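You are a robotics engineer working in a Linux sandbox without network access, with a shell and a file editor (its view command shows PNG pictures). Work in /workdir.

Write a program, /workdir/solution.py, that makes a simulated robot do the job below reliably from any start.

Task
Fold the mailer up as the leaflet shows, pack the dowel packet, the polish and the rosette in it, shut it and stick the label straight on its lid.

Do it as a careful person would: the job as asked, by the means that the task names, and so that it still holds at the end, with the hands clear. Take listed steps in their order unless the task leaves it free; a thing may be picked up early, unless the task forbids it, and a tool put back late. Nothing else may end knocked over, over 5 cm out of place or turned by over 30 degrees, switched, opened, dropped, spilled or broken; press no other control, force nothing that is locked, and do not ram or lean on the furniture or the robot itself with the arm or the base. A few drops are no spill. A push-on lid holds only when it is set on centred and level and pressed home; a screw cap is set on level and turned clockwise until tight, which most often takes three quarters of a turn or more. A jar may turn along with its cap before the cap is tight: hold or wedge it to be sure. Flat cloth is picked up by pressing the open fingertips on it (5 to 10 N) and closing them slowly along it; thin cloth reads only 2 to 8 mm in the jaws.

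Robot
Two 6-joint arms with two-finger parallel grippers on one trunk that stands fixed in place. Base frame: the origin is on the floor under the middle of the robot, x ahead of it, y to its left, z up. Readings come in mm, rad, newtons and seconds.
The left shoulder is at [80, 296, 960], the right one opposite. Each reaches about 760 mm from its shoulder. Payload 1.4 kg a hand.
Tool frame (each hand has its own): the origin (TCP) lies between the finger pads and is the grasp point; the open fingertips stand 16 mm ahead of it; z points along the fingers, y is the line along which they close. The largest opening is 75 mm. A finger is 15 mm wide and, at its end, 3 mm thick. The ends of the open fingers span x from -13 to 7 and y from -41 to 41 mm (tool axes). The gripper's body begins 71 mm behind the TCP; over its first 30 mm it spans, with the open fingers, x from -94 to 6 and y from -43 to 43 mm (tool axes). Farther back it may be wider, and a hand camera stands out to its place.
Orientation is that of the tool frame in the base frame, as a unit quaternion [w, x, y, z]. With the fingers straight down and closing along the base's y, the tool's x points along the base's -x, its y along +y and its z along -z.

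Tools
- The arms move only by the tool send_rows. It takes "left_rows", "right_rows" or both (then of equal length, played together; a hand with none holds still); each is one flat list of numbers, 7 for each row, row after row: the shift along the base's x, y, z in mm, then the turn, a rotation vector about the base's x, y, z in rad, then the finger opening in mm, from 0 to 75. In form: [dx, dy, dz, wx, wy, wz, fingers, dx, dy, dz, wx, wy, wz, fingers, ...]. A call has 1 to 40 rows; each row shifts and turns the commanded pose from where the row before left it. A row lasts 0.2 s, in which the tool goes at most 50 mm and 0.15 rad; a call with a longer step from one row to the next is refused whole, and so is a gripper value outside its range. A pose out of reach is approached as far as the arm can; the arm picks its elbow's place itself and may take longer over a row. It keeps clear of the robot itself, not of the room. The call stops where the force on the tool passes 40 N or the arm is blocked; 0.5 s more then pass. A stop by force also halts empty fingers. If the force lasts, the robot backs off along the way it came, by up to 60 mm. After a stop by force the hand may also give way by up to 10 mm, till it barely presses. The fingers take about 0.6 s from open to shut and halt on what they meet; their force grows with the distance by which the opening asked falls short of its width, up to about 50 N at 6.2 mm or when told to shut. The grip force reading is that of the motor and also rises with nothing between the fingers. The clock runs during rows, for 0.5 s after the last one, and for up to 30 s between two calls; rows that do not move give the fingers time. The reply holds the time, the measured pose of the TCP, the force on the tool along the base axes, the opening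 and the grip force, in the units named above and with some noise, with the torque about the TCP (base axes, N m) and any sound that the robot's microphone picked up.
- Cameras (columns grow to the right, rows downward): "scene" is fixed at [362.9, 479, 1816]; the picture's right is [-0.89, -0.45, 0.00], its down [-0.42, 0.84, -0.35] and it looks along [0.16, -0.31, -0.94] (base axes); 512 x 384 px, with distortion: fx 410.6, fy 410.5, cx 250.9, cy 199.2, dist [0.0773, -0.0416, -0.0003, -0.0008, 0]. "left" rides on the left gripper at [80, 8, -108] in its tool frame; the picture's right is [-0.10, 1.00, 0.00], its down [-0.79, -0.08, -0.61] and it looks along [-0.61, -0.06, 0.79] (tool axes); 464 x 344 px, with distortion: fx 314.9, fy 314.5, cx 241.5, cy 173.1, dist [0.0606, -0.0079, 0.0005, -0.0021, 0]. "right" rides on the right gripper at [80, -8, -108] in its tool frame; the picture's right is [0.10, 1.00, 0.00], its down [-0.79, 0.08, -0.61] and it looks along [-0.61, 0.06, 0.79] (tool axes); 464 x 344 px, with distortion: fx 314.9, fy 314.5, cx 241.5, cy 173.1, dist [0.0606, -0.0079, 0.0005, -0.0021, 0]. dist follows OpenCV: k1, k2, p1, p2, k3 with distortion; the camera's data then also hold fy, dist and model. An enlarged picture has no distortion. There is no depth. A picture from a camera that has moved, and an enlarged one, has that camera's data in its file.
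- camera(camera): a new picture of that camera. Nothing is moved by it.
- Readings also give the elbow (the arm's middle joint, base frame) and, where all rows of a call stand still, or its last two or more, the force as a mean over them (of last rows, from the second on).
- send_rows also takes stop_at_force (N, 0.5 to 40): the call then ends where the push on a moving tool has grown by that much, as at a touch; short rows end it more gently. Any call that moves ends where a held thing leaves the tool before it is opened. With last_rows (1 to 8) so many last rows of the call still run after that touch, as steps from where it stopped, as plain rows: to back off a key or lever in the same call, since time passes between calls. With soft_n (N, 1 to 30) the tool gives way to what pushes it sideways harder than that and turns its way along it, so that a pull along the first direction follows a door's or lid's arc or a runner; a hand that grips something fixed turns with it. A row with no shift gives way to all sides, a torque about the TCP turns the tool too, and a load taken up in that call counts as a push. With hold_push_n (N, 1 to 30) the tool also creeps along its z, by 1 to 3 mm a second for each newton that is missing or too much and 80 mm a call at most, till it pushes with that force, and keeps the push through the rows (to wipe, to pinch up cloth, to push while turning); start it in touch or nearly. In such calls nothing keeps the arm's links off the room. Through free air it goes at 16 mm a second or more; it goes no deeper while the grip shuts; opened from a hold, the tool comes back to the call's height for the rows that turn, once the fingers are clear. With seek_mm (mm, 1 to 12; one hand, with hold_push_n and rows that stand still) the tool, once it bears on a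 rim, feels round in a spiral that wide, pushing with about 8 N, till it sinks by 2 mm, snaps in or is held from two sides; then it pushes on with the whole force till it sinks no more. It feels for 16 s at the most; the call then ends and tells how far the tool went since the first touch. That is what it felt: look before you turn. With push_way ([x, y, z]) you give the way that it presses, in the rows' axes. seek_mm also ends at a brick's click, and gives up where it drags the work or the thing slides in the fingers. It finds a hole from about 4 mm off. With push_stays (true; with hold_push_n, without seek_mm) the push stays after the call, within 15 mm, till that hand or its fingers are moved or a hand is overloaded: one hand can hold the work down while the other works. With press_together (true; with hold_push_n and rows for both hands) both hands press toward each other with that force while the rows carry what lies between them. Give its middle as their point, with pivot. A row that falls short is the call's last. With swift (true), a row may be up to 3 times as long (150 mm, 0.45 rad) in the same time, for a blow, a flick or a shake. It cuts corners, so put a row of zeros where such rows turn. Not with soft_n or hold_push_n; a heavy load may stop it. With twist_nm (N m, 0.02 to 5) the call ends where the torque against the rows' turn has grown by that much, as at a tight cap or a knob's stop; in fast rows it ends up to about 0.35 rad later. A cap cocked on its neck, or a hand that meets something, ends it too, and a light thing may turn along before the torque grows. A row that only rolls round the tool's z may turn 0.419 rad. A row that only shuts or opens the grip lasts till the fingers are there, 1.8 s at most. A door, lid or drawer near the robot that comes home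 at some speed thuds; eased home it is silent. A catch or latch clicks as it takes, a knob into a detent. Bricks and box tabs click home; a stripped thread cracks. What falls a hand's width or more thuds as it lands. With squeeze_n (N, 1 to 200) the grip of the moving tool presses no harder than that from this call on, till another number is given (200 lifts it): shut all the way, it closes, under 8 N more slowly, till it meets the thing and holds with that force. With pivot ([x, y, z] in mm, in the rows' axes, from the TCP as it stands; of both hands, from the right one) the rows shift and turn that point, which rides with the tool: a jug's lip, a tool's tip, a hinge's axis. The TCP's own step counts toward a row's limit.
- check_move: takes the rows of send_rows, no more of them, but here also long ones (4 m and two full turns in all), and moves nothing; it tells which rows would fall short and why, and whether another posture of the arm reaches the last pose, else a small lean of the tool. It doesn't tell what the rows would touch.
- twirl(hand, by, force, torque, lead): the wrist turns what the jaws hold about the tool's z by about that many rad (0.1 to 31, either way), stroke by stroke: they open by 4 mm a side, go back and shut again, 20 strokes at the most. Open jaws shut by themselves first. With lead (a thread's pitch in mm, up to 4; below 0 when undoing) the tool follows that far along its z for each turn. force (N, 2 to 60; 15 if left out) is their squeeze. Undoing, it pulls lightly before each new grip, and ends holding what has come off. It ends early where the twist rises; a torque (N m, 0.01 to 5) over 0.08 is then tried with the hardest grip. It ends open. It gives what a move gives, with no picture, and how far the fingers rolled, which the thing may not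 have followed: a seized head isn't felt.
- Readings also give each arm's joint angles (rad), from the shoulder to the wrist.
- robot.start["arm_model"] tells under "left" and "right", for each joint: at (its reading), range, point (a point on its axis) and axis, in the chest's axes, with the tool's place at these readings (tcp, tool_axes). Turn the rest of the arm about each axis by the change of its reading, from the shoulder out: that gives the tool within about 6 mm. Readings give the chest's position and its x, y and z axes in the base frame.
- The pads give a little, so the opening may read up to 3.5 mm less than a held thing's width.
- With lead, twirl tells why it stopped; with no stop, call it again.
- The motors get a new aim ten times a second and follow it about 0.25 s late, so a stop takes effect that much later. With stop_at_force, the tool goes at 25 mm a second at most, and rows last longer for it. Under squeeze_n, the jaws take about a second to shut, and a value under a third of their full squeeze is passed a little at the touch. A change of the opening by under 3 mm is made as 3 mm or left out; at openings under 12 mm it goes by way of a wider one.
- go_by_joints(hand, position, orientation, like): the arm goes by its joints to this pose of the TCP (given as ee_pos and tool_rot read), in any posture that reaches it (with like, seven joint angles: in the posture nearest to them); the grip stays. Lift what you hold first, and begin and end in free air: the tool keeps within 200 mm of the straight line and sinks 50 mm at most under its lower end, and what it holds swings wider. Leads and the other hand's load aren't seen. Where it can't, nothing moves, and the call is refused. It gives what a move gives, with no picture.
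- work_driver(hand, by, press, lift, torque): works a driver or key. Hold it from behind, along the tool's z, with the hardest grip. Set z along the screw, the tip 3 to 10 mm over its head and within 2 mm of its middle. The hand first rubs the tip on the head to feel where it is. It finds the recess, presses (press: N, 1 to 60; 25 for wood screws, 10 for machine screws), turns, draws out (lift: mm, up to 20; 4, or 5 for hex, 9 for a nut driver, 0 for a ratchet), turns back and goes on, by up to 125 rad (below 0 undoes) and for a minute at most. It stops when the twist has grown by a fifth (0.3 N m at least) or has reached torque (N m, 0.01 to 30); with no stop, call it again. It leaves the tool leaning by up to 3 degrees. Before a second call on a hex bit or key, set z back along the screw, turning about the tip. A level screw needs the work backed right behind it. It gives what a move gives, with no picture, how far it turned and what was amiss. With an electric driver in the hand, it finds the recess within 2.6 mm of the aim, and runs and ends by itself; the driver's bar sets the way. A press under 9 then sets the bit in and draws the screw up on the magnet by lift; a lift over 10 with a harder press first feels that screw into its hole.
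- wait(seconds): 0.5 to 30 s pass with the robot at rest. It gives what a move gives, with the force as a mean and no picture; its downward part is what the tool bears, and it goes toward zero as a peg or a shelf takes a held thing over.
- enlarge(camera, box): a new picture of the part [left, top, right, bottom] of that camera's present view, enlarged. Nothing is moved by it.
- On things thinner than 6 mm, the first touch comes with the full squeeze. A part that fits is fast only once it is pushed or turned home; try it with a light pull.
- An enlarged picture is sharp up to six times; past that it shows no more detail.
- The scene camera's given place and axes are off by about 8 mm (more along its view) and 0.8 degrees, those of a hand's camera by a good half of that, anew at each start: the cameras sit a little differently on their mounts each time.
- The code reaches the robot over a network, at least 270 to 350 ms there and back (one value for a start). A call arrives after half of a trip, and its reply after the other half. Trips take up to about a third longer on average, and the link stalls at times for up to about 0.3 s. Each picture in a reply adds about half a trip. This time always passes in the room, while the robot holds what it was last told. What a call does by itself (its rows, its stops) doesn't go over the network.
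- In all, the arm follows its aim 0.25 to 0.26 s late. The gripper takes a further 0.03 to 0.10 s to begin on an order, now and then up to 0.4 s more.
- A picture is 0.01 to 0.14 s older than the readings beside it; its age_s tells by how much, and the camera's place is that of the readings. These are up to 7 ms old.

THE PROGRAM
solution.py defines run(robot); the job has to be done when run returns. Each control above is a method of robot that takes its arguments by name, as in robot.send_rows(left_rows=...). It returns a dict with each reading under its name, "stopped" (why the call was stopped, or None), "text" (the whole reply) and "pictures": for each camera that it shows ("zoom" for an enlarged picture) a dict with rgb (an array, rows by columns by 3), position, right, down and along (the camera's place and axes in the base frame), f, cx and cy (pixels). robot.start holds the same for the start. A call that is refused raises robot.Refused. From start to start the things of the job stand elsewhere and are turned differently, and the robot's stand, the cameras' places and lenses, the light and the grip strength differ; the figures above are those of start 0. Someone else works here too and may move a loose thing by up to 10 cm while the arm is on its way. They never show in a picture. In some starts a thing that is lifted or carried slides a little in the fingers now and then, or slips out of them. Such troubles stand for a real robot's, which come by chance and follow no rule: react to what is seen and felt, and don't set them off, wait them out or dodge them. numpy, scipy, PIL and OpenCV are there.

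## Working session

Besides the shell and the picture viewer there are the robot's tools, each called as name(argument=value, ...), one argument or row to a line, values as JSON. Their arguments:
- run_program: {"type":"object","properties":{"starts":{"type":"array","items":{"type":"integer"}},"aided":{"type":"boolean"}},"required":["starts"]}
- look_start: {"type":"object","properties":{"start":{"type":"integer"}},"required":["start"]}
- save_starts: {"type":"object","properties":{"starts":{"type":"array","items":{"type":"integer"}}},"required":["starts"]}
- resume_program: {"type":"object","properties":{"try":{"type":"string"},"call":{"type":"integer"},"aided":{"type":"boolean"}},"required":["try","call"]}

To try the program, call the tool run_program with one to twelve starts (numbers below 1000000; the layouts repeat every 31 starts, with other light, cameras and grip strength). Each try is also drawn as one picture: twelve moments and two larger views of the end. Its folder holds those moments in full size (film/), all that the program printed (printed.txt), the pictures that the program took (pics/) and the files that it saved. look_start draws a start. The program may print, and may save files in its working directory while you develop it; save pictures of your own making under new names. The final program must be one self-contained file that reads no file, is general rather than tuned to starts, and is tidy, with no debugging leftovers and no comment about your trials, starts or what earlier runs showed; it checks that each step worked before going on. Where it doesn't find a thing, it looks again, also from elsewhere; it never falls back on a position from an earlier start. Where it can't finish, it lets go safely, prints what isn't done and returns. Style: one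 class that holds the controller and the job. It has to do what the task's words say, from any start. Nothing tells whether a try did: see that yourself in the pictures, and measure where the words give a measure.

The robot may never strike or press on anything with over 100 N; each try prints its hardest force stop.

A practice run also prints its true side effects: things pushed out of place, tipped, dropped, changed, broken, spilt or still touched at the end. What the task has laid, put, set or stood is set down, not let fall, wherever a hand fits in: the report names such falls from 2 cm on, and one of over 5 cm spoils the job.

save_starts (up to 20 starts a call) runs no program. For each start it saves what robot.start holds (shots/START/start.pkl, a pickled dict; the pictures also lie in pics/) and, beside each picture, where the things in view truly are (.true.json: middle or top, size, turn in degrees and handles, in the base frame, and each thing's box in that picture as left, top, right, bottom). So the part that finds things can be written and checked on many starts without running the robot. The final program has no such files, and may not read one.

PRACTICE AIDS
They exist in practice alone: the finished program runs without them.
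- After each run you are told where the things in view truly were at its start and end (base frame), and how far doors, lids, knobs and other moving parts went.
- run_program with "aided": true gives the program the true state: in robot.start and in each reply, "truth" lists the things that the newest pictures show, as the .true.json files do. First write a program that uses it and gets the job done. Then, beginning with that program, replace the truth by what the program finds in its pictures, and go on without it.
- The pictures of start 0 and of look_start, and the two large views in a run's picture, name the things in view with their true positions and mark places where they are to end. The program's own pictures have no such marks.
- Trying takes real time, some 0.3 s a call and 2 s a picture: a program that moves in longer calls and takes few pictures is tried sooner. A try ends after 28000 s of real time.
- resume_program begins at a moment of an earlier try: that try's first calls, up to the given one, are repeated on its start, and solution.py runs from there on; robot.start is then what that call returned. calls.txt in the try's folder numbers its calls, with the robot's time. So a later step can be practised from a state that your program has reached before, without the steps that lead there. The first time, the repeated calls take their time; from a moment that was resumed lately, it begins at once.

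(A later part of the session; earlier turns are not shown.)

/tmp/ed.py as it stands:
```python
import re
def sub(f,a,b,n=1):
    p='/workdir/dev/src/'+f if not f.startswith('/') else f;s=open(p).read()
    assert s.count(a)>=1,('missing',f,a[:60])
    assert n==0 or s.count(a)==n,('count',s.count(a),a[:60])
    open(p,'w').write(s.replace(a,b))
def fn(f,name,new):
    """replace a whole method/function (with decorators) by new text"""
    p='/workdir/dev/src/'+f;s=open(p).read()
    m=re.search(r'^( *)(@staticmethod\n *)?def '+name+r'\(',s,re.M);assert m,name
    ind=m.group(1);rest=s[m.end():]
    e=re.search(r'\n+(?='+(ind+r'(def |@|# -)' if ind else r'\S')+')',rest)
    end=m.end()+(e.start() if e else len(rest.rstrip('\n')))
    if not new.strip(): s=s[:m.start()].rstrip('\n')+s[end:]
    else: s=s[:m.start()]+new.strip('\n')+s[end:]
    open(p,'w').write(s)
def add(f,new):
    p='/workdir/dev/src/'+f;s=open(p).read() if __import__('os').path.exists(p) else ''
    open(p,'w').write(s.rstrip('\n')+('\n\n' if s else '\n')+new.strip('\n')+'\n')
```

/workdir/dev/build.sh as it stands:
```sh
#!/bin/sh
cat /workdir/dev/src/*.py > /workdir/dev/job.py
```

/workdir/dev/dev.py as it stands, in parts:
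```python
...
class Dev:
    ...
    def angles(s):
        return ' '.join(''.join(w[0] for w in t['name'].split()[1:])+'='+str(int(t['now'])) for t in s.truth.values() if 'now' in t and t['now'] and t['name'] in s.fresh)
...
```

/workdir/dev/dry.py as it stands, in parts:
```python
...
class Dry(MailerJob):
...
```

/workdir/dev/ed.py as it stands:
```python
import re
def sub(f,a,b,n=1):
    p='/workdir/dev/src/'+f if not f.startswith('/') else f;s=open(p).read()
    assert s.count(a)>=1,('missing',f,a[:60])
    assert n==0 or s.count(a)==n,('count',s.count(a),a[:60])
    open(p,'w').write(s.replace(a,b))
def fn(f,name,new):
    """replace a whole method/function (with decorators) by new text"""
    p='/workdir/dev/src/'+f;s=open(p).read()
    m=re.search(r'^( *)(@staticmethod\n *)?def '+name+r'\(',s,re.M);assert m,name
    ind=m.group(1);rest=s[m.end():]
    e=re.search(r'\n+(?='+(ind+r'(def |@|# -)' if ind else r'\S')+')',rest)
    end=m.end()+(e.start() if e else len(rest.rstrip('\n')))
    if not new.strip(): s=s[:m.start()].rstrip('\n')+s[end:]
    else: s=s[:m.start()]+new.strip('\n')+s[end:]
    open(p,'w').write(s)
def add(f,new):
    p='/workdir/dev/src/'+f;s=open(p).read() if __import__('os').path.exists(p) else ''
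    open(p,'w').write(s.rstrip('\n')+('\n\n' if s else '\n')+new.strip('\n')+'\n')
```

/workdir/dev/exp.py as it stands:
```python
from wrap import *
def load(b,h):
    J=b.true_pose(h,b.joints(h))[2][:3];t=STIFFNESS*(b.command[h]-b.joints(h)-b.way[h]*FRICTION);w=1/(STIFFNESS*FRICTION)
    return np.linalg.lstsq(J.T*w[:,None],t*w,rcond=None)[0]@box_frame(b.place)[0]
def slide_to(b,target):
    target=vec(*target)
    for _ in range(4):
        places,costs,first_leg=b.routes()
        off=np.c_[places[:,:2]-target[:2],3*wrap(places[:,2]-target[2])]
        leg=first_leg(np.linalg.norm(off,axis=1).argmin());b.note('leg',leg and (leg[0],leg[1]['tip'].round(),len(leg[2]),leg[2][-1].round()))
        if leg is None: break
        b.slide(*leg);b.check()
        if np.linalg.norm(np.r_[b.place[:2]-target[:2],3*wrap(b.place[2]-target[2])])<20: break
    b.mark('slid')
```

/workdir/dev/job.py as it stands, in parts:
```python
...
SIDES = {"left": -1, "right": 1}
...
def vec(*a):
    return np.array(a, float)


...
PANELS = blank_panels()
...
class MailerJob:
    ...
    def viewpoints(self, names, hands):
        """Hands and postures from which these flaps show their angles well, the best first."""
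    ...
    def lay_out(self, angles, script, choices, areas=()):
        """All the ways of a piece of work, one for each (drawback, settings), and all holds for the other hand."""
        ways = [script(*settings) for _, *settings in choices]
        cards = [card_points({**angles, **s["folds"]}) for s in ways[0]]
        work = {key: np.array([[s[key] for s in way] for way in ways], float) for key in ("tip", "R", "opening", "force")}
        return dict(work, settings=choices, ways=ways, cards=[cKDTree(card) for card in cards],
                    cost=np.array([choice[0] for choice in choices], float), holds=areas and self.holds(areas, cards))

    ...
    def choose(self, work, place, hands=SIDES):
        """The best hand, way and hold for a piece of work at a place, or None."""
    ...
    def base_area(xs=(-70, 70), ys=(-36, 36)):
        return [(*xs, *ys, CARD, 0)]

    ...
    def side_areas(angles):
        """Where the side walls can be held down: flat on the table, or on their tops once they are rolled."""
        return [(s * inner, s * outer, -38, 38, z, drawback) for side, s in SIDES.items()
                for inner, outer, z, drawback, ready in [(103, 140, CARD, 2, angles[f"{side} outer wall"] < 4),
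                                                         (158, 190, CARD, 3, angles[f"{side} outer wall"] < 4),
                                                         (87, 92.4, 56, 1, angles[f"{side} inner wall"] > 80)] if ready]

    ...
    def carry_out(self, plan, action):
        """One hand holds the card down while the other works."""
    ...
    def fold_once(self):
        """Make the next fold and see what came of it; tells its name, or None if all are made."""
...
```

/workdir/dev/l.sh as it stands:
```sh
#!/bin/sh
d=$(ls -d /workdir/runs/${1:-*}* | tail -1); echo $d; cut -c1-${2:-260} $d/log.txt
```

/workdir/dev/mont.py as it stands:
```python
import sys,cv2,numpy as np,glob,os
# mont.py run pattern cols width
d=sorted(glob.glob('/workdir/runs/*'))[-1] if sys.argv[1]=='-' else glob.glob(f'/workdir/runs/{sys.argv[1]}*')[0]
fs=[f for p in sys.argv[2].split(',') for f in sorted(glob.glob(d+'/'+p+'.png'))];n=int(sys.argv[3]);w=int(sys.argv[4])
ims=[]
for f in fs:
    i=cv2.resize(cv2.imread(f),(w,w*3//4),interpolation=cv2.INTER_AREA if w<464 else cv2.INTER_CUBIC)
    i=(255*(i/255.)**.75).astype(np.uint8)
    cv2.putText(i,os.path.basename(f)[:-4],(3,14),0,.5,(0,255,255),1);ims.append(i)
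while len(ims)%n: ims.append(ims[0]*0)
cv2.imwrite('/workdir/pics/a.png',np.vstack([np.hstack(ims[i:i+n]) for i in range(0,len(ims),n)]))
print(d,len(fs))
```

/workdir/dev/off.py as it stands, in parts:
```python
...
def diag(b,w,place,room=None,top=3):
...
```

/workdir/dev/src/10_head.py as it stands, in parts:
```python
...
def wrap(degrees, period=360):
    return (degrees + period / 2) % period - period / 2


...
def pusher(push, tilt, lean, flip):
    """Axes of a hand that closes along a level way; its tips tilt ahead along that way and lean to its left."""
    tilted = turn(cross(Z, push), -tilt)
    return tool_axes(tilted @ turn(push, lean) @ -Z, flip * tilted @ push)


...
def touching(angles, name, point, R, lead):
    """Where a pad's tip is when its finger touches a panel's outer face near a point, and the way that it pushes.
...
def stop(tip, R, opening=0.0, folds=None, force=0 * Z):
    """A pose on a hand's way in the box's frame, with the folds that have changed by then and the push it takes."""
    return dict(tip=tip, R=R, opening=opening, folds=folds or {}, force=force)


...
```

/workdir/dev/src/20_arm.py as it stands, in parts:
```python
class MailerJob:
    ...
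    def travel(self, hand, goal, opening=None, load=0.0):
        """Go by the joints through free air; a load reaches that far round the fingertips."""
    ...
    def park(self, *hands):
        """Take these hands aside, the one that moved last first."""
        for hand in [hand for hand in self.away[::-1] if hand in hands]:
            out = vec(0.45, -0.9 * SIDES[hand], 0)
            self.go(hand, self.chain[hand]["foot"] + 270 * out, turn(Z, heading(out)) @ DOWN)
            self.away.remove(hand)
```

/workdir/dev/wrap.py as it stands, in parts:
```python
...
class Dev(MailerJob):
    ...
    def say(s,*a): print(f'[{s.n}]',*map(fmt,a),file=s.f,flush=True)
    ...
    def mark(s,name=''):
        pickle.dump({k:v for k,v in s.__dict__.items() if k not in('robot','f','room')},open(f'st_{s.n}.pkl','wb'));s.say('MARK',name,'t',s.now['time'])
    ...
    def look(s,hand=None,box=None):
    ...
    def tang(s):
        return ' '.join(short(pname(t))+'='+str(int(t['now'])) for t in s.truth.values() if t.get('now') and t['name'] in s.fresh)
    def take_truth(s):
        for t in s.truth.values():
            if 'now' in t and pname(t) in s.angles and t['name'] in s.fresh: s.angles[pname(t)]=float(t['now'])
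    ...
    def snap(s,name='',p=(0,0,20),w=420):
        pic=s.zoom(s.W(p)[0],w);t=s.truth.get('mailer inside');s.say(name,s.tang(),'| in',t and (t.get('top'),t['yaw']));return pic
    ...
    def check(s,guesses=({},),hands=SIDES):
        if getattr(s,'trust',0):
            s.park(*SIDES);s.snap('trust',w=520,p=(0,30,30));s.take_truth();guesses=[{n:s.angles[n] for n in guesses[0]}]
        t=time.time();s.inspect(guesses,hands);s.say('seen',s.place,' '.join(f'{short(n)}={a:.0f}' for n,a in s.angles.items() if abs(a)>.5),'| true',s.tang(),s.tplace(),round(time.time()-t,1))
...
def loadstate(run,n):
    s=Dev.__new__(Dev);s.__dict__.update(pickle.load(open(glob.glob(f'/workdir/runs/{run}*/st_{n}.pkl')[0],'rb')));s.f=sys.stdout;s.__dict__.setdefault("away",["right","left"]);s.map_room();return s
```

```bash
cd /workdir; sh dev/l.sh; python3 dev/mont.py - 'p*' 6 320
```

```text
/workdir/runs/051_start20
[486] leg ('left', array([-30., -52.,  36.]), 17, array([381.,  59., -97.]))
[490] refine [2.0, -3.6, 0.2] 61.5 65 [2.0, 0.9, 0.2]
[492] taken l tipM [-30.8, -50.3, 36.7] err [-0.8, 1.3, 0.7] rerr 0.4 F [0.3, 0.5, 4.1] g 2.5
[493] slid l tipM [-30.8, -52.7, 36.4] err [-0.8, -1.1, 0.4] rerr 0.4 F [1.8, -0.3, -0.1] g 2.5
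[494] slid l tipM [-29.7, -48.3, 35.9] err [0.3, 3.3, -0.1] rerr 1.0 F [1.9, 0.8, 1.1] g 2.5
[495] slid l tipM [-31.3, -52.6, 35.5] err [-1.3, -1.0, -0.5] rerr 0.7 F [1.3, 1.2, 1.1] g 2.5
[496] slid l tipM [-31.7, -49.0, 35.2] err [-1.7, 2.6, -0.8] rerr 1.0 F [0.6, 1.7, 0.6] g 2.5
[497] slid l tipM [-32.7, -52.8, 36.3] err [-2.7, -1.2, 0.3] rerr 0.6 F [-1.3, -1.4, 0.6] g 2.5
[502] trust lfe=0 liw=0 | in ([386.0, 65.0, 743.0], -96.0)
[504] judge 60.3 395 0 0
[504] seen [383.4, 64.3, -96.3] fw=82 bw=87 l=13 lfe=-1 lbe=-13 rbe=-14 | true rfe=0 fw=82 row=0 lfe=0 bw=77 l=11 t=1 (([386.0, 65.0, 743.0], -96.0), ([382.0, 66.0, 741.0], -96.0)) 8.0
[504] MARK slid t 1338.3
[504] fold turn in the left back ear -1.4
[504] plan left (3.833333333333333, 30, (15, 35), 90) -1.4 [177.0, -7.4, 3.1] [-0.0, -0.0, -1.0] [-0.4, 0.9, 0.0] 62.0 22.0
[508] hold r tipM [180.6, -13.3, -2.8] err [3.6, -5.8, -5.9] rerr 1.4 F [0.7, -1.2, 21.1] g 62.0
[510] refine [2.4, -2.4, 0.3] 53.6 84 [0.9, 0.5, 0.3]
[513] [-13, 87] plan [-0. -0.  0.] extra [0. 0. 0.] l tipM [-115.4, 75.8, 21.0] err [0.4, -1.3, -3.2] rerr 0.5 F [-1.1, 2.3, -2.1] g 0.0
[514]  rfe=0 rwt=0 riw=0 rbe=-13 lwt=0 liw=0 lbe=-6 | in ([386.0, 65.0, 743.0], -96.0)
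[515] [6, 93] plan [ 0.1 -1.1 -0.1] extra [-0.2 -0.   0.5] l tipM [-120.5, 55.3, 21.2] err [1.2, -2.5, -4.7] rerr 1.1 F [-0.6, 3.1, -0.9] g 0.0
[516]  rfe=0 rwt=0 riw=0 rbe=-13 lwt=0 liw=0 lbe=12 | in ([386.0, 65.0, 743.0], -96.0)
[517] [25, 92] plan [ 0.5 -1.  -0. ] extra [-0.7  0.   1.3] l tipM [-121.4, 45.2, 25.2] err [-0.1, 0.1, -0.0] rerr 0.4 F [-0.4, 4.0, -1.6] g 0.0
[518]  rfe=0 row=0 rwt=0 riw=0 rbe=-13 lwt=0 liw=0 lbe=21 | in ([386.0, 65.0, 744.0], -96.0)
[519] [44, 91] plan [ 0.8 -0.8 -0. ] extra [-0.7  0.   1.3] l tipM [-114.9, 35.1, 25.3] err [2.6, -0.3, -0.0] rerr 0.7 F [-1.9, 2.0, -2.5] g 0.0
[520]  rfe=0 rwt=0 riw=0 lfe=0 lwt=0 liw=0 lbe=40 | in ([386.0, 65.0, 743.0], -96.0)
[521] [64, 89] plan [ 1.  -0.5  0. ] extra [-1.5 -0.2  1.5] l tipM [-110.7, 27.0, 28.2] err [-0.8, -0.4, 2.3] rerr 0.9 F [-1.7, 2.5, -0.7] g 0.0
[522]  rfe=0 rwt=0 riw=0 lfe=0 lwt=0 liw=0 lbe=59 | in ([386.0, 65.0, 743.0], -96.0)
[523] [83, 87] plan [ 1.1 -0.1  0. ] extra [-0.9  0.2  0.9] l tipM [-99.2, 22.2, 27.3] err [0.2, -0.5, 0.5] rerr 0.6 F [-1.5, 0.8, -1.4] g 0.0
[524]  rfe=0 rwt=0 riw=0 lfe=0 lwt=0 liw=0 lbe=82 | in ([386.0, 65.0, 743.0], -96.0)
[525] [102, 85] plan [ 1.1  0.2 -0. ] extra [-0.8  0.3  0.8] l tipM [-87.9, 23.4, 28.9] err [-0.6, 0.7, 0.6] rerr 0.5 F [-1.0, 1.2, -0.6] g 0.0
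[526]  rfe=0 rwt=0 riw=0 lfe=0 lwt=0 liw=0 lbe=102 | in ([386.0, 65.0, 743.0], -96.0)
[527] [121, 82] plan [ 1.   0.6 -0.1] extra [-0.6  0.3  0.6] l tipM [-76.6, 29.2, 28.7] err [-1.0, 1.5, -0.5] rerr 0.2 F [-1.4, 0.9, -1.7] g 0.0
[528]  rfe=0 rwt=0 riw=0 lfe=0 bw=80 lwt=0 lbe=122 | in ([386.0, 65.0, 743.0], -96.0)
[529] [141, 78] plan [ 0.7  0.9 -0.2] extra [-0.6  0.1  0.8] l tipM [-68.4, 36.0, 31.6] err [-0.3, 1.7, 2.0] rerr 0.7 F [-1.6, 0.1, -0.1] g 0.0
[530]  rfe=0 rwt=0 riw=0 lfe=0 bw=70 lwt=0 lbe=139 | in ([386.0, 65.0, 743.0], -96.0)
[531] [160, 77] plan [ 0.4  1.1 -0.2] extra [-0.5  0.   0.5] l tipM [-63.2, 44.6, 31.2] err [-0.7, 3.0, 2.7] rerr 0.8 F [-1.0, -1.3, 1.2] g 0.0
[532]  rfe=0 rwt=0 riw=0 rbe=-13 bw=66 lwt=0 lbe=157 | in ([386.0, 65.0, 743.0], -96.0)
[533] [160, 77] plan [ 0.4  1.1 -0.2] extra [-0.3 -0.2  0.1] l tipM [-64.8, 45.7, 31.4] err [-2.3, 4.2, 2.9] rerr 1.1 F [0.0, -1.1, 0.4] g 0.0
[534]  rfe=0 rwt=0 riw=0 rbe=-13 bw=66 lwt=0 lbe=158 | in ([386.0, 65.0, 743.0], -96.0)
[535] peek rfe=0 rwt=0 riw=0 rbe=-13 bw=66 lwt=0 lbe=158 | in ([386.0, 65.0, 743.0], -96.0)
[540] trust lfe=0 liw=0 | in ([386.0, 65.0, 743.0], -96.0)
[542] judge 59.0 195 7 33
[544] judge 46.0 272 9 39
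[548] judge 50.0 194 11 31
[550] judge 75.6 213 4 39
[550] Traceback (most recent call last):
  File "solution.py", line 8, in run
    for _ in range(2): b.fold_once()
                       ~~~~~~~~~~~^^
  File "/workdir/dev/job.py", line 1701, in fold_once
    self.check(guesses(**outcomes))
    ~~~~~~~~~~^^^^^^^^^^^^^^^^^^^^^
  File "/workdir/dev/wrap.py", line 80, in check
    t=time.time();s.inspect(guesses,hands);s.say('seen',s.place,' '.join(f'{short(n)}={a:.0f}' for n,a in s.angles.items() if abs(a)>.5),'| true',s.tang(),s.tplace(),round(time.time()-t,1))
                  ~~~~~~~~~^^^^^^^^^^^^^^^
  File "/workdir/dev/job.py", line 1142, in inspect
    raise Failure("the mailer cannot be made out")
job.Failure: the mailer cannot be made out

/workdir/runs/051_start20 22
```

View /workdir/pics/a.png

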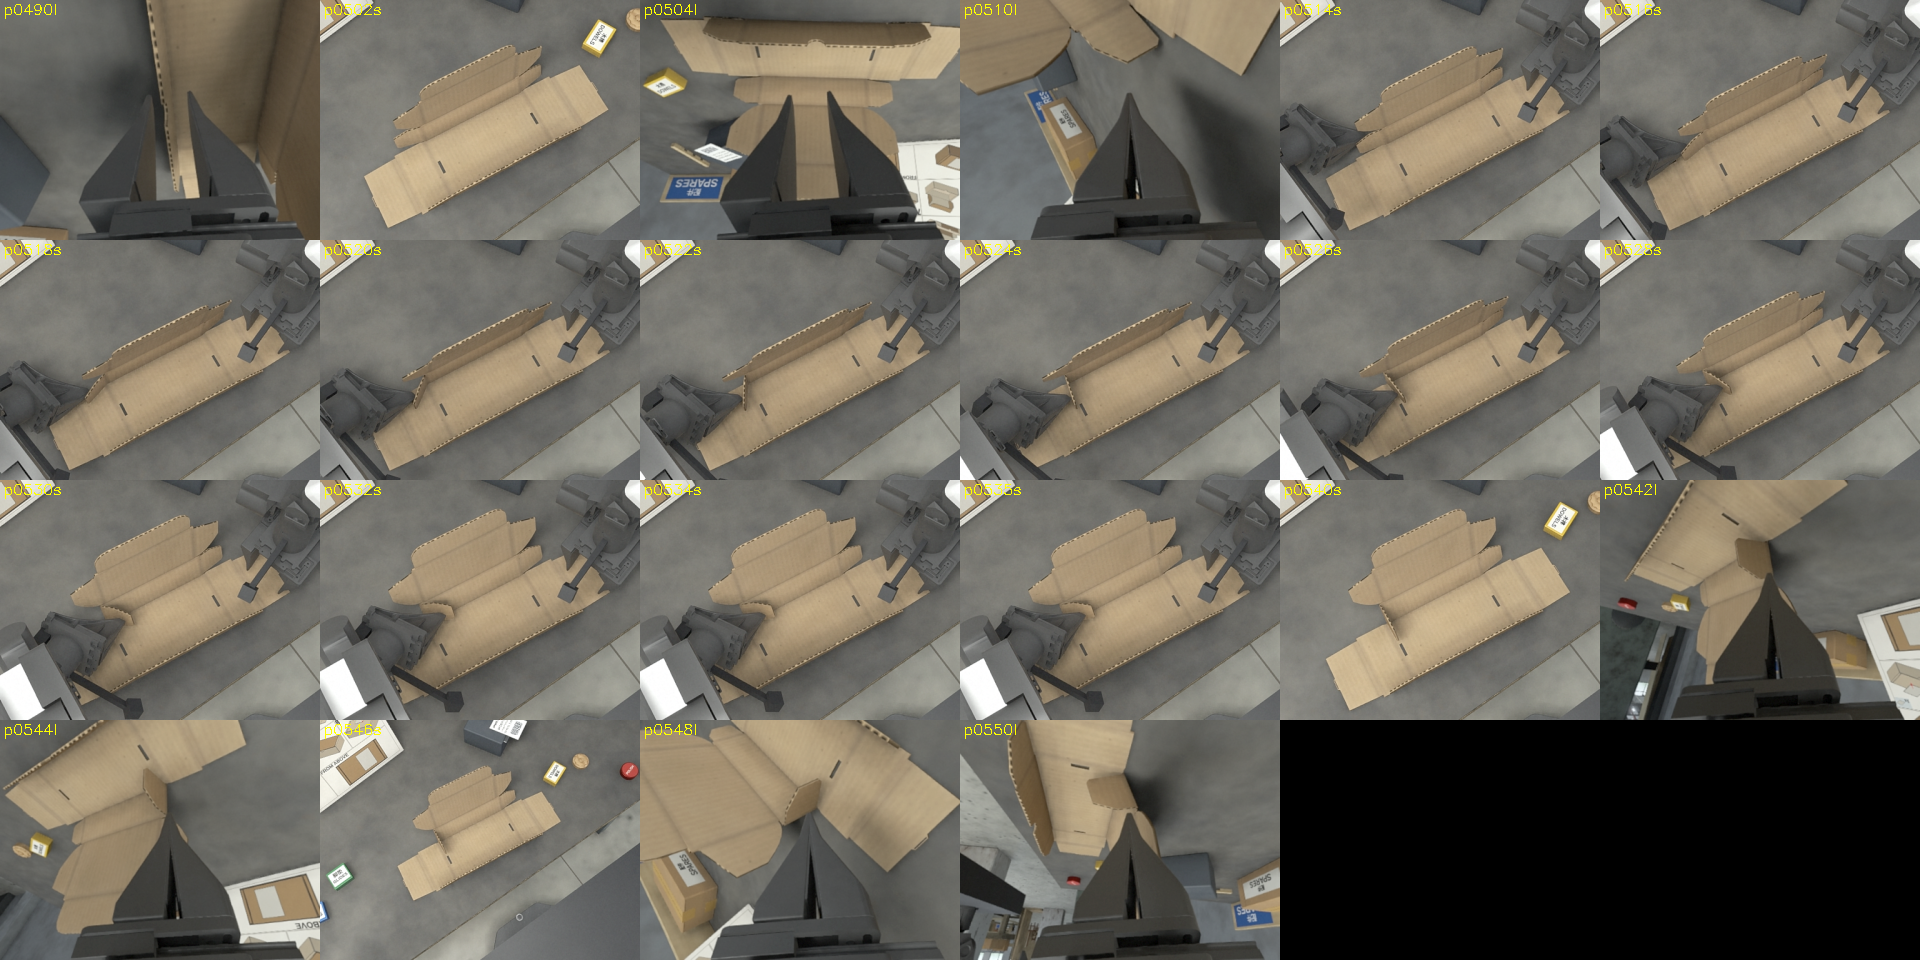

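```bash
cd /workdir; sh dev/l.sh 050 200 | grep -v ' plan \[' | cut -c1-200 | head -60; python3 - <<'EOF'
import pickle,glob
for f in sorted(glob.glob('/workdir/runs/05[01]*/*.pic')):
    d=pickle.load(open(f,'rb'));t=d['truth']
    print(f[-20:],' '.join(f"{n[7:]}={v['now']}" for n,v in t.items() if n in('mailer back wall','mailer lid','mailer front wall')))
EOF
```

```text
/workdir/runs/050_start20
[391] fold raise the back wall 0.5
[391] plan left (1.5, 0, (45, 45), -15, -1) 0.5 [-121.5, -1.1, 4.2] [0.4, 0.5, -0.8] [-0.5, -0.6, -0.6] 0.0 10.7
[397] hold r tipM [-130.6, -1.3, -4.1] err [-9.1, -0.1, -8.2] rerr 2.4 F [0.6, 2.5, 9.8] g 0.0
[399] refine [-0.2, -1.3, 0.2] 65.9 308 [0.8, 0.6, 0.2]
[402]  fw=40 lfe=1 lwt=0 liw=0 lbe=1 l=6 t=0 | in ([431.0, 117.0, 743.0], 28.0)
[404]  fw=40 lfe=1 low=0 lwt=0 liw=0 lbe=1 l=15 t=1 | in ([432.0, 116.0, 743.0], 28.0)
[406]  fw=40 lfe=1 low=2 lwt=0 liw=0 lbe=1 l=21 t=2 | in ([434.0, 114.0, 747.0], 27.0)
[408]  fw=40 lfe=1 low=3 lwt=0 liw=0 lbe=1 l=23 t=3 | in ([436.0, 111.0, 748.0], 26.0)
[410]  fw=40 lfe=1 low=2 lwt=0 liw=0 lbe=1 l=24 t=3 | in ([437.0, 111.0, 747.0], 25.0)
[412]  fw=40 lfe=1 low=1 lwt=0 liw=0 lbe=1 l=24 t=3 | in ([437.0, 110.0, 746.0], 25.0)
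[414]  fw=40 lfe=1 low=1 lwt=0 liw=0 lbe=1 l=24 t=3 | in ([437.0, 110.0, 745.0], 25.0)
[416]  fw=40 lfe=1 lwt=0 liw=0 lbe=1 l=23 t=3 | in ([437.0, 110.0, 743.0], 25.0)
[418]  lfe=1 bw=87 lwt=0 liw=0 lbe=1 l=21 t=1 | in ([437.0, 110.0, 743.0], 25.0)
[420]  lfe=1 bw=100 lwt=0 liw=0 lbe=1 l=19 t=1 | in ([437.0, 110.0, 743.0], 25.0)
[422]  lfe=1 bw=114 lwt=0 liw=0 lbe=1 l=16 t=1 | in ([437.0, 110.0, 743.0], 25.0)
[424]  fw=40 lfe=1 bw=129 lwt=0 liw=0 lbe=0 l=15 t=1 | in ([437.0, 110.0, 743.0], 25.0)
[426]  fw=40 lfe=1 bw=140 lwt=0 liw=0 lbe=-8 l=19 | in ([437.0, 110.0, 743.0], 25.0)
[428]  fw=36 lfe=1 bw=147 lwt=0 liw=0 lbe=-22 l=30 | in ([440.0, 106.0, 743.0], 23.0)
[430]  fw=34 lfe=1 bw=149 lwt=0 liw=0 lbe=-30 l=27 | in ([440.0, 106.0, 743.0], 23.0)
[431] peek fw=34 lfe=1 bw=149 lwt=0 liw=0 lbe=-31 l=27 | in ([440.0, 106.0, 743.0], 23.0)
[438] judge 24.7 328 47 204
[440] judge 22.1 276 39 198
[445] judge 56.5 347 128 209
[445] seen [443.0, 98.7, 22.1] fw=42 bw=87 l=16 | true lfe=1 bw=88 lwt=0 liw=0 lbe=-13 l=13 t=1 (([440.0, 106.0, 743.0], 23.0), ([442.0, 103.0, 741.0], 23.0)) 36.3
[445] MARK raise the back wall t 1161.5
[445] fold raise the front wall 0.3
[445] plan right (0.0, 75, (45, 45), 0, 1) 0.3 [-128.4, 21.5, 4.5] [0.5, -0.3, -0.8] [0.8, -0.2, 0.6] 0.0 20.7
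[451] hold l tipM [-130.4, 28.8, -0.1] err [-2.0, 7.3, -4.6] rerr 1.8 F [-0.1, -0.2, 22.8] g 0.0
[456]  fw=36 lfe=1 bw=88 lwt=0 liw=0 lbe=-13 l=13 | in ([440.0, 106.0, 743.0], 23.0)
[458]  fw=43 lfe=1 bw=88 lwt=0 liw=0 lbe=-13 l=13 | in ([440.0, 106.0, 743.0], 23.0)
[460]  fw=53 lfe=1 bw=88 lwt=0 liw=0 lbe=-13 l=13 | in ([440.0, 106.0, 743.0], 23.0)
[462]  fw=61 lfe=1 bw=88 low=0 lwt=0 liw=0 lbe=-13 l=13 t=1 | in ([440.0, 106.0, 743.0], 23.0)
[464]  fw=73 lfe=1 bw=88 low=0 lwt=0 liw=0 lbe=-13 l=13 t=1 | in ([440.0, 106.0, 743.0], 23.0)
[466]  fw=81 lfe=1 bw=88 low=0 lwt=0 liw=0 lbe=-13 l=13 t=1 | in ([440.0, 108.0, 743.0], 24.0)
[468]  fw=98 lfe=1 bw=88 low=0 lwt=0 liw=0 lbe=-13 l=13 t=1 | in ([440.0, 109.0, 743.0], 24.0)
[470]  fw=112 lfe=1 bw=88 lwt=0 liw=0 lbe=-13 l=13 t=1 | in ([440.0, 109.0, 743.0], 24.0)
[472]  fw=125 lfe=1 bw=88 lwt=0 liw=0 lbe=-13 l=13 t=1 | in ([440.0, 109.0, 743.0], 24.0)
[474]  fw=135 lfe=-1 bw=88 lwt=0 liw=0 lbe=-13 l=13 t=1 | in ([440.0, 109.0, 743.0], 24.0)
[476]  fw=140 lfe=-7 bw=88 lwt=0 liw=0 lbe=-13 l=13 t=1 | in ([440.0, 109.0, 743.0], 24.0)
[478]  fw=142 lfe=-11 bw=88 lwt=0 liw=0 lbe=-13 l=13 t=1 | in ([440.0, 109.0, 743.0], 24.0)
[479] peek fw=142 lfe=-11 bw=88 lwt=0 liw=0 lbe=-13 l=13 t=1 | in ([440.0, 109.0, 743.0], 24.0)
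[486] judge 55.1 336 82 144
[486] seen [441.4, 104.2, 23.3] fw=84 bw=86 l=15 | true fw=82 lfe=0 bw=88 lwt=0 liw=0 lbe=-13 l=13 t=1 (([440.0, 109.0, 743.0], 24.0), ([441.0, 106.0, 742.0], 24.0)) 20.9
[486] MARK raise the front wall t 1272.4
0_start20/p0399l.pic front wall=40.7 lid=6.9 back wall=0.0
0_start20/p0402s.pic lid=6.9 front wall=40.7
0_start20/p0404s.pic lid=15.1 front wall=40.7
0_start20/p0406s.pic lid=21.4 front wall=40.7
0_start20/p0408s.pic lid=23.6 front wall=40.7
0_start20/p0410s.pic lid=24.1 front wall=40.7
0_start20/p0412s.pic lid=24.1 front wall=40.7
0_start20/p0414s.pic lid=24.0 front wall=40.7
0_start20/p0416s.pic lid=23.5 front wall=40.7
0_start20/p0418s.pic lid=21.8 back wall=87.4
0_start20/p0420s.pic lid=19.4 back wall=100.7
0_start20/p0422s.pic lid=16.5 back wall=114.4
0_start20/p0424s.pic lid=15.0 back wall=129.9 front wall=40.7
0_start20/p0426s.pic lid=19.9 back wall=140.8 front wall=40.7
0_start20/p0428s.pic back wall=147.0 lid=30.1 front wall=36.8
0_start20/p0430s.pic back wall=149.4 lid=27.5 front wall=34.7
0_start20/p0431s.pic back wall=149.6 lid=27.2 front wall=34.5
0_start20/p0438l.pic lid=13.3 back wall=88.3
0_start20/p0440l.pic lid=13.3 back wall=88.3 front wall=34.1
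0_start20/p0442s.pic 
0_start20/p0445l.pic lid=13.3 back wall=88.3
0_start20/p0453r.pic front wall=34.1 back wall=88.3 lid=13.3
0_start20/p0456s.pic front wall=36.2 back wall=88.3 lid=13.3
0_start20/p0458s.pic front wall=43.1 back wall=88.3 lid=13.3
0_start20/p0460s.pic front wall=53.8 back wall=88.3 lid=13.3
0_start20/p0462s.pic front wall=61.8 back wall=88.3 lid=13.3
0_start20/p0464s.pic front wall=73.1 back wall=88.3 lid=13.3
0_start20/p0466s.pic front wall=81.8 back wall=88.2 lid=13.3
0_start20/p0468s.pic front wall=98.3 back wall=88.2 lid=13.3
0_start20/p0470s.pic front wall=112.6 back wall=88.2 lid=13.3
0_start20/p0472s.pic front wall=125.2 back wall=88.2 lid=13.3
0_start20/p0474s.pic front wall=135.7 back wall=88.2 lid=13.3
0_start20/p0476s.pic front wall=140.2 back wall=88.2 lid=13.3
0_start20/p0478s.pic front wall=142.0 back wall=88.2 lid=13.3
0_start20/p0479s.pic front wall=142.2 back wall=88.2 lid=13.3
0_start20/p0486r.pic front wall=82.9 lid=13.3 back wall=88.2
1_start20/p0490l.pic front wall=82.9 lid=13.3 back wall=88.2
1_start20/p0502s.pic 
1_start20/p0504l.pic front wall=82.9 lid=11.3 back wall=77.9
1_start20/p0510l.pic 
1_start20/p0514s.pic 
1_start20/p0516s.pic 
1_start20/p0518s.pic 
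1_start20/p0520s.pic 
1_start20/p0522s.pic 
1_start20/p0524s.pic 
1_start20/p0526s.pic 
1_start20/p0528s.pic back wall=80.0
1_start20/p0530s.pic back wall=70.7
1_start20/p0532s.pic back wall=66.8
1_start20/p0534s.pic back wall=66.8
1_start20/p0535s.pic back wall=66.8
1_start20/p0540s.pic 
1_start20/p0542l.pic lid=11.3 front wall=82.9 back wall=66.9
1_start20/p0544l.pic lid=11.3 front wall=82.9 back wall=66.9
1_start20/p0546s.pic 
1_start20/p0548l.pic lid=11.3 front wall=82.9 back wall=66.9
1_start20/p0550l.pic lid=11.3 back wall=66.9
```

```bash
cd /workdir/dev; cat > /tmp/e1.py <<'EOF'
from ed import *
W='/workdir/dev/wrap.py'
sub(W,'''        if getattr(s,'trust',0):
''','''        if getattr(s,'trust',0)==2:
            s.park(*SIDES);s.snap('trust',w=520,p=(0,30,30));s.take_truth();t=s.truth['mailer inside'];s.place=vec(*(t.get('top') or t['centre'])[:2],t['yaw'])+vec(0,-3,0)
            for hand,q in s.viewpoints([],hands)[:40:8]:
                try: s.travel(hand,q);s.look(hand);s.take_truth();break
                except Failure: pass
            s.say('true',s.place,s.tang());return
        if getattr(s,'trust',0):
''')
EOF
PYTHONPATH=. python3 /tmp/e1.py; sh build.sh
cat >> exp.py <<'EOF'
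def nudge(b,name,top,reach=42,across=None):
    panel=PANELS[name];angles=b.angles;rest=angles[name]
    def script(across,tilt,lean,flip):
        way=[];point=(panel['hinge']+across*panel['axis']+reach*panel['out'])*[1,1,0]
        R=pusher(-panel['out'],tilt,lean,flip)
        for a in np.linspace(rest-5,top,5):
            tip,normal=touching({**angles,name:a},name,point,R,0);way.append(stop(tip,R,0,{name:a},.5*normal))
        out=way[0]['tip']+10*panel['out']
        return [stop(out-45*R[:,2],R),stop(out,R)]+way
    ch=[(abs(lean)/10,across,tilt,lean,flip) for across,tilt,lean,flip in product((-70,-40,0,40,70),(15,30,45),(-50,-35,-15,0,15,35,50),(1,-1))]
    return b.lay_out(angles,script,ch,b.base_area()+b.side_areas(angles))
EOF
cat > /tmp/d1.py <<'EOF'
import sys; sys.path.insert(0,'/workdir/dev')
from dry import *
from exp import *
b=Dry(loadstate('051',504),quiet=False)
b.angles.update({'left back ear':91,'right back ear':-13,'lid':11,'back wall':67})
w=nudge(b,'back wall',95);diag(b,w,b.place)
print(b.choose(w,b.place)['settings'])
EOF
python3 /tmp/d1.py 2>&1 | cut -c1-250
```

```text
left 12 (5.0, -70, 15, 50, 1) gap 7.1 stop 3 ball 7 [-4.0, 5.0, -38.0, 1.0, 10.0] at [-102.   73.   61.] slack 0.07 stop 0 joint 3
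left 13 (5.0, -70, 15, 50, -1) gap -11.1 stop 3 ball 27 [-44.0, -14.0, -101.0, 0.0, 17.0] at [-119.   85.  137.] slack 0.01 stop 0 joint 3
left 11 (3.5, -70, 15, 35, -1) gap -15.4 stop 3 ball 23 [-9.0, -14.0, -101.0, 0.0, 17.0] at [-121.   82.  127.] slack -0.03 stop 0 joint 3
  holds for right 131 of 700
right 182 (5.0, 70, 30, -50, 1) gap -4.7 stop 3 ball 29 [-44.0, 40.0, -101.0, 0.0, 17.0] at [119.  86. 144.] slack 0.56 stop 1 joint 4
right 168 (5.0, 70, 15, -50, 1) gap -11.1 stop 3 ball 28 [-44.0, 14.0, -101.0, 0.0, 17.0] at [119.  85. 137.] slack 0.66 stop 0 joint 4
right 185 (3.5, 70, 30, -35, -1) gap -8.2 stop 1 ball 22 [-9.0, -40.0, -101.0, 0.0, 17.0] at [135.  91. 123.] slack -0.11 stop 6 joint 5
  holds for left 222 of 700
Traceback (most recent call last):
  File "/tmp/d1.py", line 7, in <module>
    print(b.choose(w,b.place)['settings'])
          ~~~~~~~~~~~~~~~~~~~^^^^^^^^^^^^
TypeError: 'NoneType' object is not subscriptable
```

```bash
cd /workdir/dev; cat >> exp.py <<'EOF'
def nudge(b,name,top):
    angles=b.angles;rest=angles[name]
    def script(side,tilt,lean,flip):
        s=SIDES[side];way=[];point=vec(s*108,165,0)
        R=pusher(-Y,tilt,-s*lean,flip)
        for a in np.linspace(rest-3,top,6):
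            tip,normal=touching({**angles,name:a},side+' wing',point,R,0);way.append(stop(tip,R,0,{name:a},.2*normal))
        out=way[0]['tip']+10*Y
        return [stop(out-45*R[:,2],R),stop(out,R)]+way
    ch=[(abs(lean-50)/10,side,tilt,lean,flip) for side,tilt,lean,flip in product(SIDES,(-10,5,15,30),(30,45,60,75),(1,-1))]
    return b.lay_out(angles,script,ch,b.base_area()+b.side_areas(angles))
def do(b,work,action,aim={},name=''):
    plan=b.choose(work,b.place);b.carry_out(plan,action);b.angles={**b.angles,**aim};b.check([dict(aim)]);b.mark(name)
EOF
python3 /tmp/d1.py 2>&1 | cut -c1-250; cd ..; cat > solution.py <<'EOF'
import sys; sys.path.insert(0,'/workdir/dev')
from exp import *
def run(robot):
    b=Dev(robot,('051',504));b.watching=0;b.trust=2
    b.angles.update({'back wall':78})
    try:
        b.fold_once();b.angles['left back ear']=91
        b.watching=1
        do(b,nudge(b,'back wall',95),b.swing,{'back wall':88})
        b.watching=0
        for _ in range(1): b.fold_once()
    except Exception: b.say(traceback.format_exc())
EOF
```

```text
left 2 (0.5, 'left', -10, 45, 1) gap 18.2 stop 2 ball 7 [-4.0, 5.0, -38.0, 1.0, 10.0] at [-138.   98.  126.] slack 0.42 stop 0 joint 3
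left 3 (0.5, 'left', -10, 45, -1) gap 16.3 stop 2 ball 6 [-4.0, -5.0, -38.0, -1.0, 10.0] at [-132.   99.  131.] slack 0.44 stop 0 joint 5
left 0 (2.0, 'left', -10, 30, 1) gap 15.6 stop 2 ball 7 [-4.0, 5.0, -38.0, 1.0, 10.0] at [-130.   98.  132.] slack 0.5 stop 1 joint 5
  holds for right 131 of 700
right 60 (1.0, 'right', 30, 60, 1) gap 22.1 stop 2 ball 7 [-4.0, 5.0, -38.0, 1.0, 10.0] at [139. 103. 128.] slack 0.42 stop 1 joint 4
right 52 (1.0, 'right', 15, 60, 1) gap 20.4 stop 2 ball 7 [-4.0, 5.0, -38.0, 1.0, 10.0] at [139.  98. 129.] slack 0.48 stop 0 joint 4
right 44 (1.0, 'right', 5, 60, 1) gap 19.9 stop 2 ball 7 [-4.0, 5.0, -38.0, 1.0, 10.0] at [139.  98. 128.] slack 0.53 stop 0 joint 4
  holds for left 222 of 700
(0.5, 'right', -10, 45, 1)
```

resume_program(
  try="051_start20",
  call=504,
  aided=true,
)

```text
start 20: the program ran to its end; ended at 1669 s after 106 calls; force stops 0; side effects: none; picture: runs/052_start20/film.png
truly, at the start (base frame, mm): mailer middle [453.0, 93.0, 741.0], turned -108.0 degrees; dowel packet middle [427.0, -198.0, 750.0], turned 113.0 degrees; mailer inside top [456.0, 92.0, 743.0], turned -108.0 degrees; polish middle [323.0, -365.0, 749.0], turned -75.0 degrees; rosette middle [418.0, -281.0, 749.0], turned 3.0 degrees; label middle [587.0, -159.0, 815.0], turned -59.0 degrees; mailer right front ear middle [346.0, 10.0, 741.0], turned to -0.0 degrees (shut 90.0, open 0.0); mailer front wall middle [378.0, 117.0, 741.0], turned to 0.0 degrees (shut 90.0, open 0.0); mailer right outer wall middle [416.0, -21.0, 741.0], turned to -0.0 degrees (shut 90.0, open 0.0); mailer right wall top middle [407.0, -49.0, 741.0], turned to -0.0 degrees (shut 90.0, open 0.0); mailer right inner wall middle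 [398.0, -77.0, 741.0], turned to 0.0 degrees (shut 90.0, open 0.0); mailer left front ear middle [413.0, 224.0, 741.0], turned to -0.0 degrees (shut 90.0, open 0.0); mailer right back ear middle [492.0, -37.0, 741.0], turned to 0.0 degrees (shut 90.0, open 0.0); mailer back wall middle [527.0, 70.0, 741.0], turned to -0.0 degrees (shut 90.0, open 0.0); mailer left outer wall middle [489.0, 208.0, 741.0], turned to -0.0 degrees (shut 90.0, open 0.0); label feeder middle [624.0, -137.0, 777.0], turned -59.0 degrees
truly, at the end (base frame, mm): mailer middle [356.0, 164.0, 741.0], turned 82.0 degrees; dowel packet middle [427.0, -198.0, 750.0], turned 113.0 degrees; polish middle [323.0, -365.0, 749.0], turned -75.0 degrees; rosette middle [418.0, -281.0, 749.0], turned 3.0 degrees; label middle [587.0, -159.0, 815.0], turned -59.0 degrees; mailer right lid wing middle [327.0, 269.0, 844.0], turned to -0.0 degrees (shut 90.0, open 0.0); mailer right back ear middle [314.0, 282.0, 766.0], turned to -13.3 degrees (shut 90.0, open 0.0); mailer tuck flap middle [328.0, 167.0, 915.0], turned to 1.2 degrees (shut 90.0, open 0.0); mailer lid middle [314.0, 169.0, 843.0], turned to 13.0 degrees (shut 90.0, open 0.0); mailer right wall top middle [376.0, 312.0, 742.0], turned to 0.2 degrees (shut 90.0, open 0.0); mailer right outer wall middle [372.0, 283.0, 741.0], turned to -0.0 degrees (shut 90.0, open 0.0); mailer right inner wall middle [380.0, 341.0, 742.0], turned to 0.2 degrees (shut 90.0, open 0.0); mailer back wall middle [305.0, 170.0, 768.0], turned to 88.3 degrees (shut 90.0, open 0.0); mailer right front ear middle [426.0, 267.0, 766.0], turned to -0.8 degrees (shut 90.0, open 0.0); mailer front wall middle [412.0, 156.0, 767.0], turned to 81.0 degrees (shut 90.0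, open 0.0); mailer left lid wing middle [301.0, 69.0, 844.0], turned to 1.3 degrees (shut 90.0, open 0.0)
truly, parts that move: mailer right front ear turns from 90 (shut) to 0 (open) degrees: -0 at the start, -0.9 to -0 on the way, -0.8 at the end; mailer front wall turns from 90 (shut) to 0 (open) degrees: 0 at the start, 0 to 90.4 on the way, 81 at the end; mailer right outer wall turns from 90 (shut) to 0 (open) degrees: -0 at the start, -0.1 to 1.8 on the way, -0 at the end; mailer right wall top turns from 90 (shut) to 0 (open) degrees: -0 at the start, -0.2 to 0.2 on the way, 0.2 at the end; mailer right inner wall turns from 90 (shut) to 0 (open) degrees: 0 at the start, -0.2 to 0.2 on the way, 0.2 at the end; mailer left front ear turns from 90 (shut) to 0 (open) degrees: -0 at the start, -0.9 to -0 on the way, -0.8 at the end; mailer right back ear turns from 90 (shut) to 0 (open) degrees: 0 at the start, -27.8 to 0 on the way, -13.3 at the end; mailer back wall turns from 90 (shut) to 0 (open) degrees: -0 at the start, -0 to 147.9 on the way, 88.3 at the end
```

```bash
cd /workdir; sh dev/l.sh | cut -c1-200 | grep -v 'plan \[.*extra' ; python3 dev/mont.py - 'p*' 6 320
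```

```text
/workdir/runs/052_start20
[504] fold raise the back wall None
[504] best 249.5 4 40
[504] target [353.4, 154.3, 83.7] ('left', 25, array([353.39084008, 154.32999995,  83.70774189]))
[506] refine [-5.7, 1.5, 0.3] 70.5 88 [0.5, 1.2, 0.2]
[510] taken l tipM [-30.0, -51.7, 36.0] err [-0.0, -0.2, 0.0] rerr 0.2 F [0.4, 0.1, 0.4] g 2.5
[511] slid l tipM [-29.8, -51.5, 36.9] err [0.2, 0.1, 0.9] rerr 0.5 F [-1.7, 0.1, 0.5] g 2.5
[512] slid l tipM [-30.8, -51.2, 36.8] err [-0.8, 0.4, 0.8] rerr 0.3 F [-2.1, 0.1, 0.0] g 2.5
[513] slid l tipM [-29.8, -48.6, 36.8] err [0.2, 3.0, 0.8] rerr 0.7 F [-1.8, 0.8, 0.4] g 2.5
[514] slid l tipM [-31.0, -51.3, 36.8] err [-1.0, 0.3, 0.8] rerr 0.4 F [-0.7, 1.5, 1.0] g 2.5
[515] slid l tipM [-30.1, -54.6, 36.9] err [-0.1, -3.0, 0.9] rerr 0.6 F [1.3, -2.1, 0.3] g 2.5
[516] slid l tipM [-31.3, -53.9, 36.1] err [-1.3, -2.4, 0.1] rerr 0.5 F [-0.6, -1.9, 0.6] g 2.5
[517] slid l tipM [-31.5, -55.1, 36.0] err [-1.5, -3.5, 0.0] rerr 0.4 F [-0.5, -1.5, -0.1] g 2.5
[521] trust rfe=0 row=0 riw=0 rbe=-13 l=10 t=1 | in ([353.0, 156.0, 743.0], 84.0)
[523] true [353.0, 153.0, 84.0] rfe=0 fw=82 row=0 lfe=0 bw=74 low=0 lwt=0 liw=0 lbe=-13 l=10 t=1
[523] MARK relocated t 1424.3
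[523] plan right (0.0, -52, (45, 45), 0, -1) 10.6 [170.8, -7.1, 5.6] [-0.3, -0.1, -0.9] [-0.3, 0.9, 0.0] 62.0 12.0
[527] hold l tipM [170.1, -3.8, 3.0] err [-0.6, 3.4, -2.6] rerr 1.3 F [0.1, 2.8, 14.1] g 62.3
[544] peek rfe=0 fw=81 rwt=0 riw=0 lfe=0 rbe=-27 bw=147 low=0 lbe=-27 l=10 | in ([355.0, 155.0, 743.0], 84.0)
[550] trust rfe=0 rwt=0 riw=0 rbe=-13 l=13 t=1 | in ([355.0, 155.0, 743.0], 84.0)
[552] true [355.0, 152.0, 84.0] rfe=0 fw=81 rwt=0 riw=0 rbe=-13 bw=88 lbe=-13 l=13 t=1
[552] MARK raise the back wall t 1514.1
[552] plan right (0.5, 'left', -10, 45, -1) 11.4 [177.0, -7.4, 3.1] [-0.0, -0.0, -1.0] [-0.4, 0.9, 0.0] 62.0 10.0
[556] hold l tipM [174.6, -3.9, 1.7] err [-2.4, 3.6, -1.4] rerr 0.9 F [0.5, 1.3, 15.7] g 62.3
[558] refine [6.6, 2.8, 0.2] 50.3 175 [0.7, 1.5, 0.1]
[562]  rfe=0 rwt=0 riw=0 rbe=-13 low=0 lwt=0 lbe=-13 l=13 t=1 | in ([355.0, 155.0, 743.0], 84.0)
[564]  rfe=0 rwt=0 riw=0 rbe=-13 low=0 lwt=0 lbe=-13 lw=0 l=13 t=1 | in ([355.0, 155.0, 743.0], 84.0)
[566]  rfe=0 rwt=0 riw=0 rbe=-13 low=0 lwt=0 lbe=-13 lw=0 l=13 t=1 | in ([355.0, 155.0, 743.0], 84.0)
[568]  rfe=0 rwt=0 riw=0 rbe=-13 low=0 lwt=0 lbe=-13 lw=0 l=13 t=1 | in ([355.0, 155.0, 743.0], 84.0)
[570]  rfe=0 rwt=0 riw=0 rbe=-13 low=0 lwt=0 lbe=-13 lw=0 l=13 t=1 | in ([355.0, 155.0, 743.0], 84.0)
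[572]  rfe=0 rwt=0 riw=0 lfe=0 rbe=-13 low=0 lwt=0 lbe=-13 lw=1 l=13 | in ([355.0, 155.0, 743.0], 84.0)
[574]  rfe=0 rwt=0 riw=0 lfe=0 rbe=-13 low=0 lbe=-13 lw=1 l=13 t=1 | in ([355.0, 155.0, 743.0], 84.0)
[575] peek rfe=0 rwt=0 riw=0 lfe=0 rbe=-13 low=0 lbe=-13 lw=1 l=13 t=1 | in ([355.0, 155.0, 743.0], 84.0)
[580] trust rfe=0 rwt=0 riw=0 rbe=-13 l=13 t=1 | in ([355.0, 155.0, 743.0], 84.0)
[582] true [355.0, 152.0, 84.0] rfe=0 rwt=0 riw=0 rbe=-13 bw=88 lbe=-13 lw=1 l=13 t=1
[582] MARK  t 1588.5
[582] fold turn in the left back ear -1.7
[582] plan right (1.3333333333333333, 55, (0, 30), 315) -1.7 [115.8, -5.0, 7.6] [-0.7, 0.0, -0.8] [0.1, 1.0, 0.0] 36.0 20.3
[586] hold l tipM [118.2, -3.6, 4.0] err [2.4, 1.4, -3.6] rerr 2.3 F [-3.5, 3.4, 26.7] g 35.3
[603] peek rfe=0 rwt=0 riw=0 rbe=-13 lwt=1 liw=0 lbe=27 lw=1 | in ([352.0, 166.0, 743.0], 83.0)
[608] trust rfe=0 rwt=0 riw=0 rbe=-13 l=13 t=1 | in ([352.0, 164.0, 743.0], 82.0)
[610] true [352.0, 161.0, 82.0] rfe=0 fw=81 rwt=0 riw=0 rbe=-13 bw=88 lw=1 l=13 t=1
[610] MARK turn in the left back ear t 1668.0
/workdir/runs/052_start20 22
```

```bash
cd /workdir; python3 - <<'EOF'
import cv2,numpy as np
a=cv2.imread('runs/051_start20/p0540s.png');b=cv2.imread('runs/052_start20/p0608s.png');c=cv2.imread('runs/051_start20/p0550l.png');d=cv2.imread('runs/051_start20/p0548l.png')
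print(a.shape,c.shape)
f=lambda x:cv2.resize(x,(960,720),interpolation=cv2.INTER_CUBIC)
cv2.imwrite('pics/a.png',np.vstack([np.hstack([f(a),f(b)]),np.hstack([f(c),f(d)])]))
EOF
```

```text
(384, 512, 3) (344, 464, 3)
```

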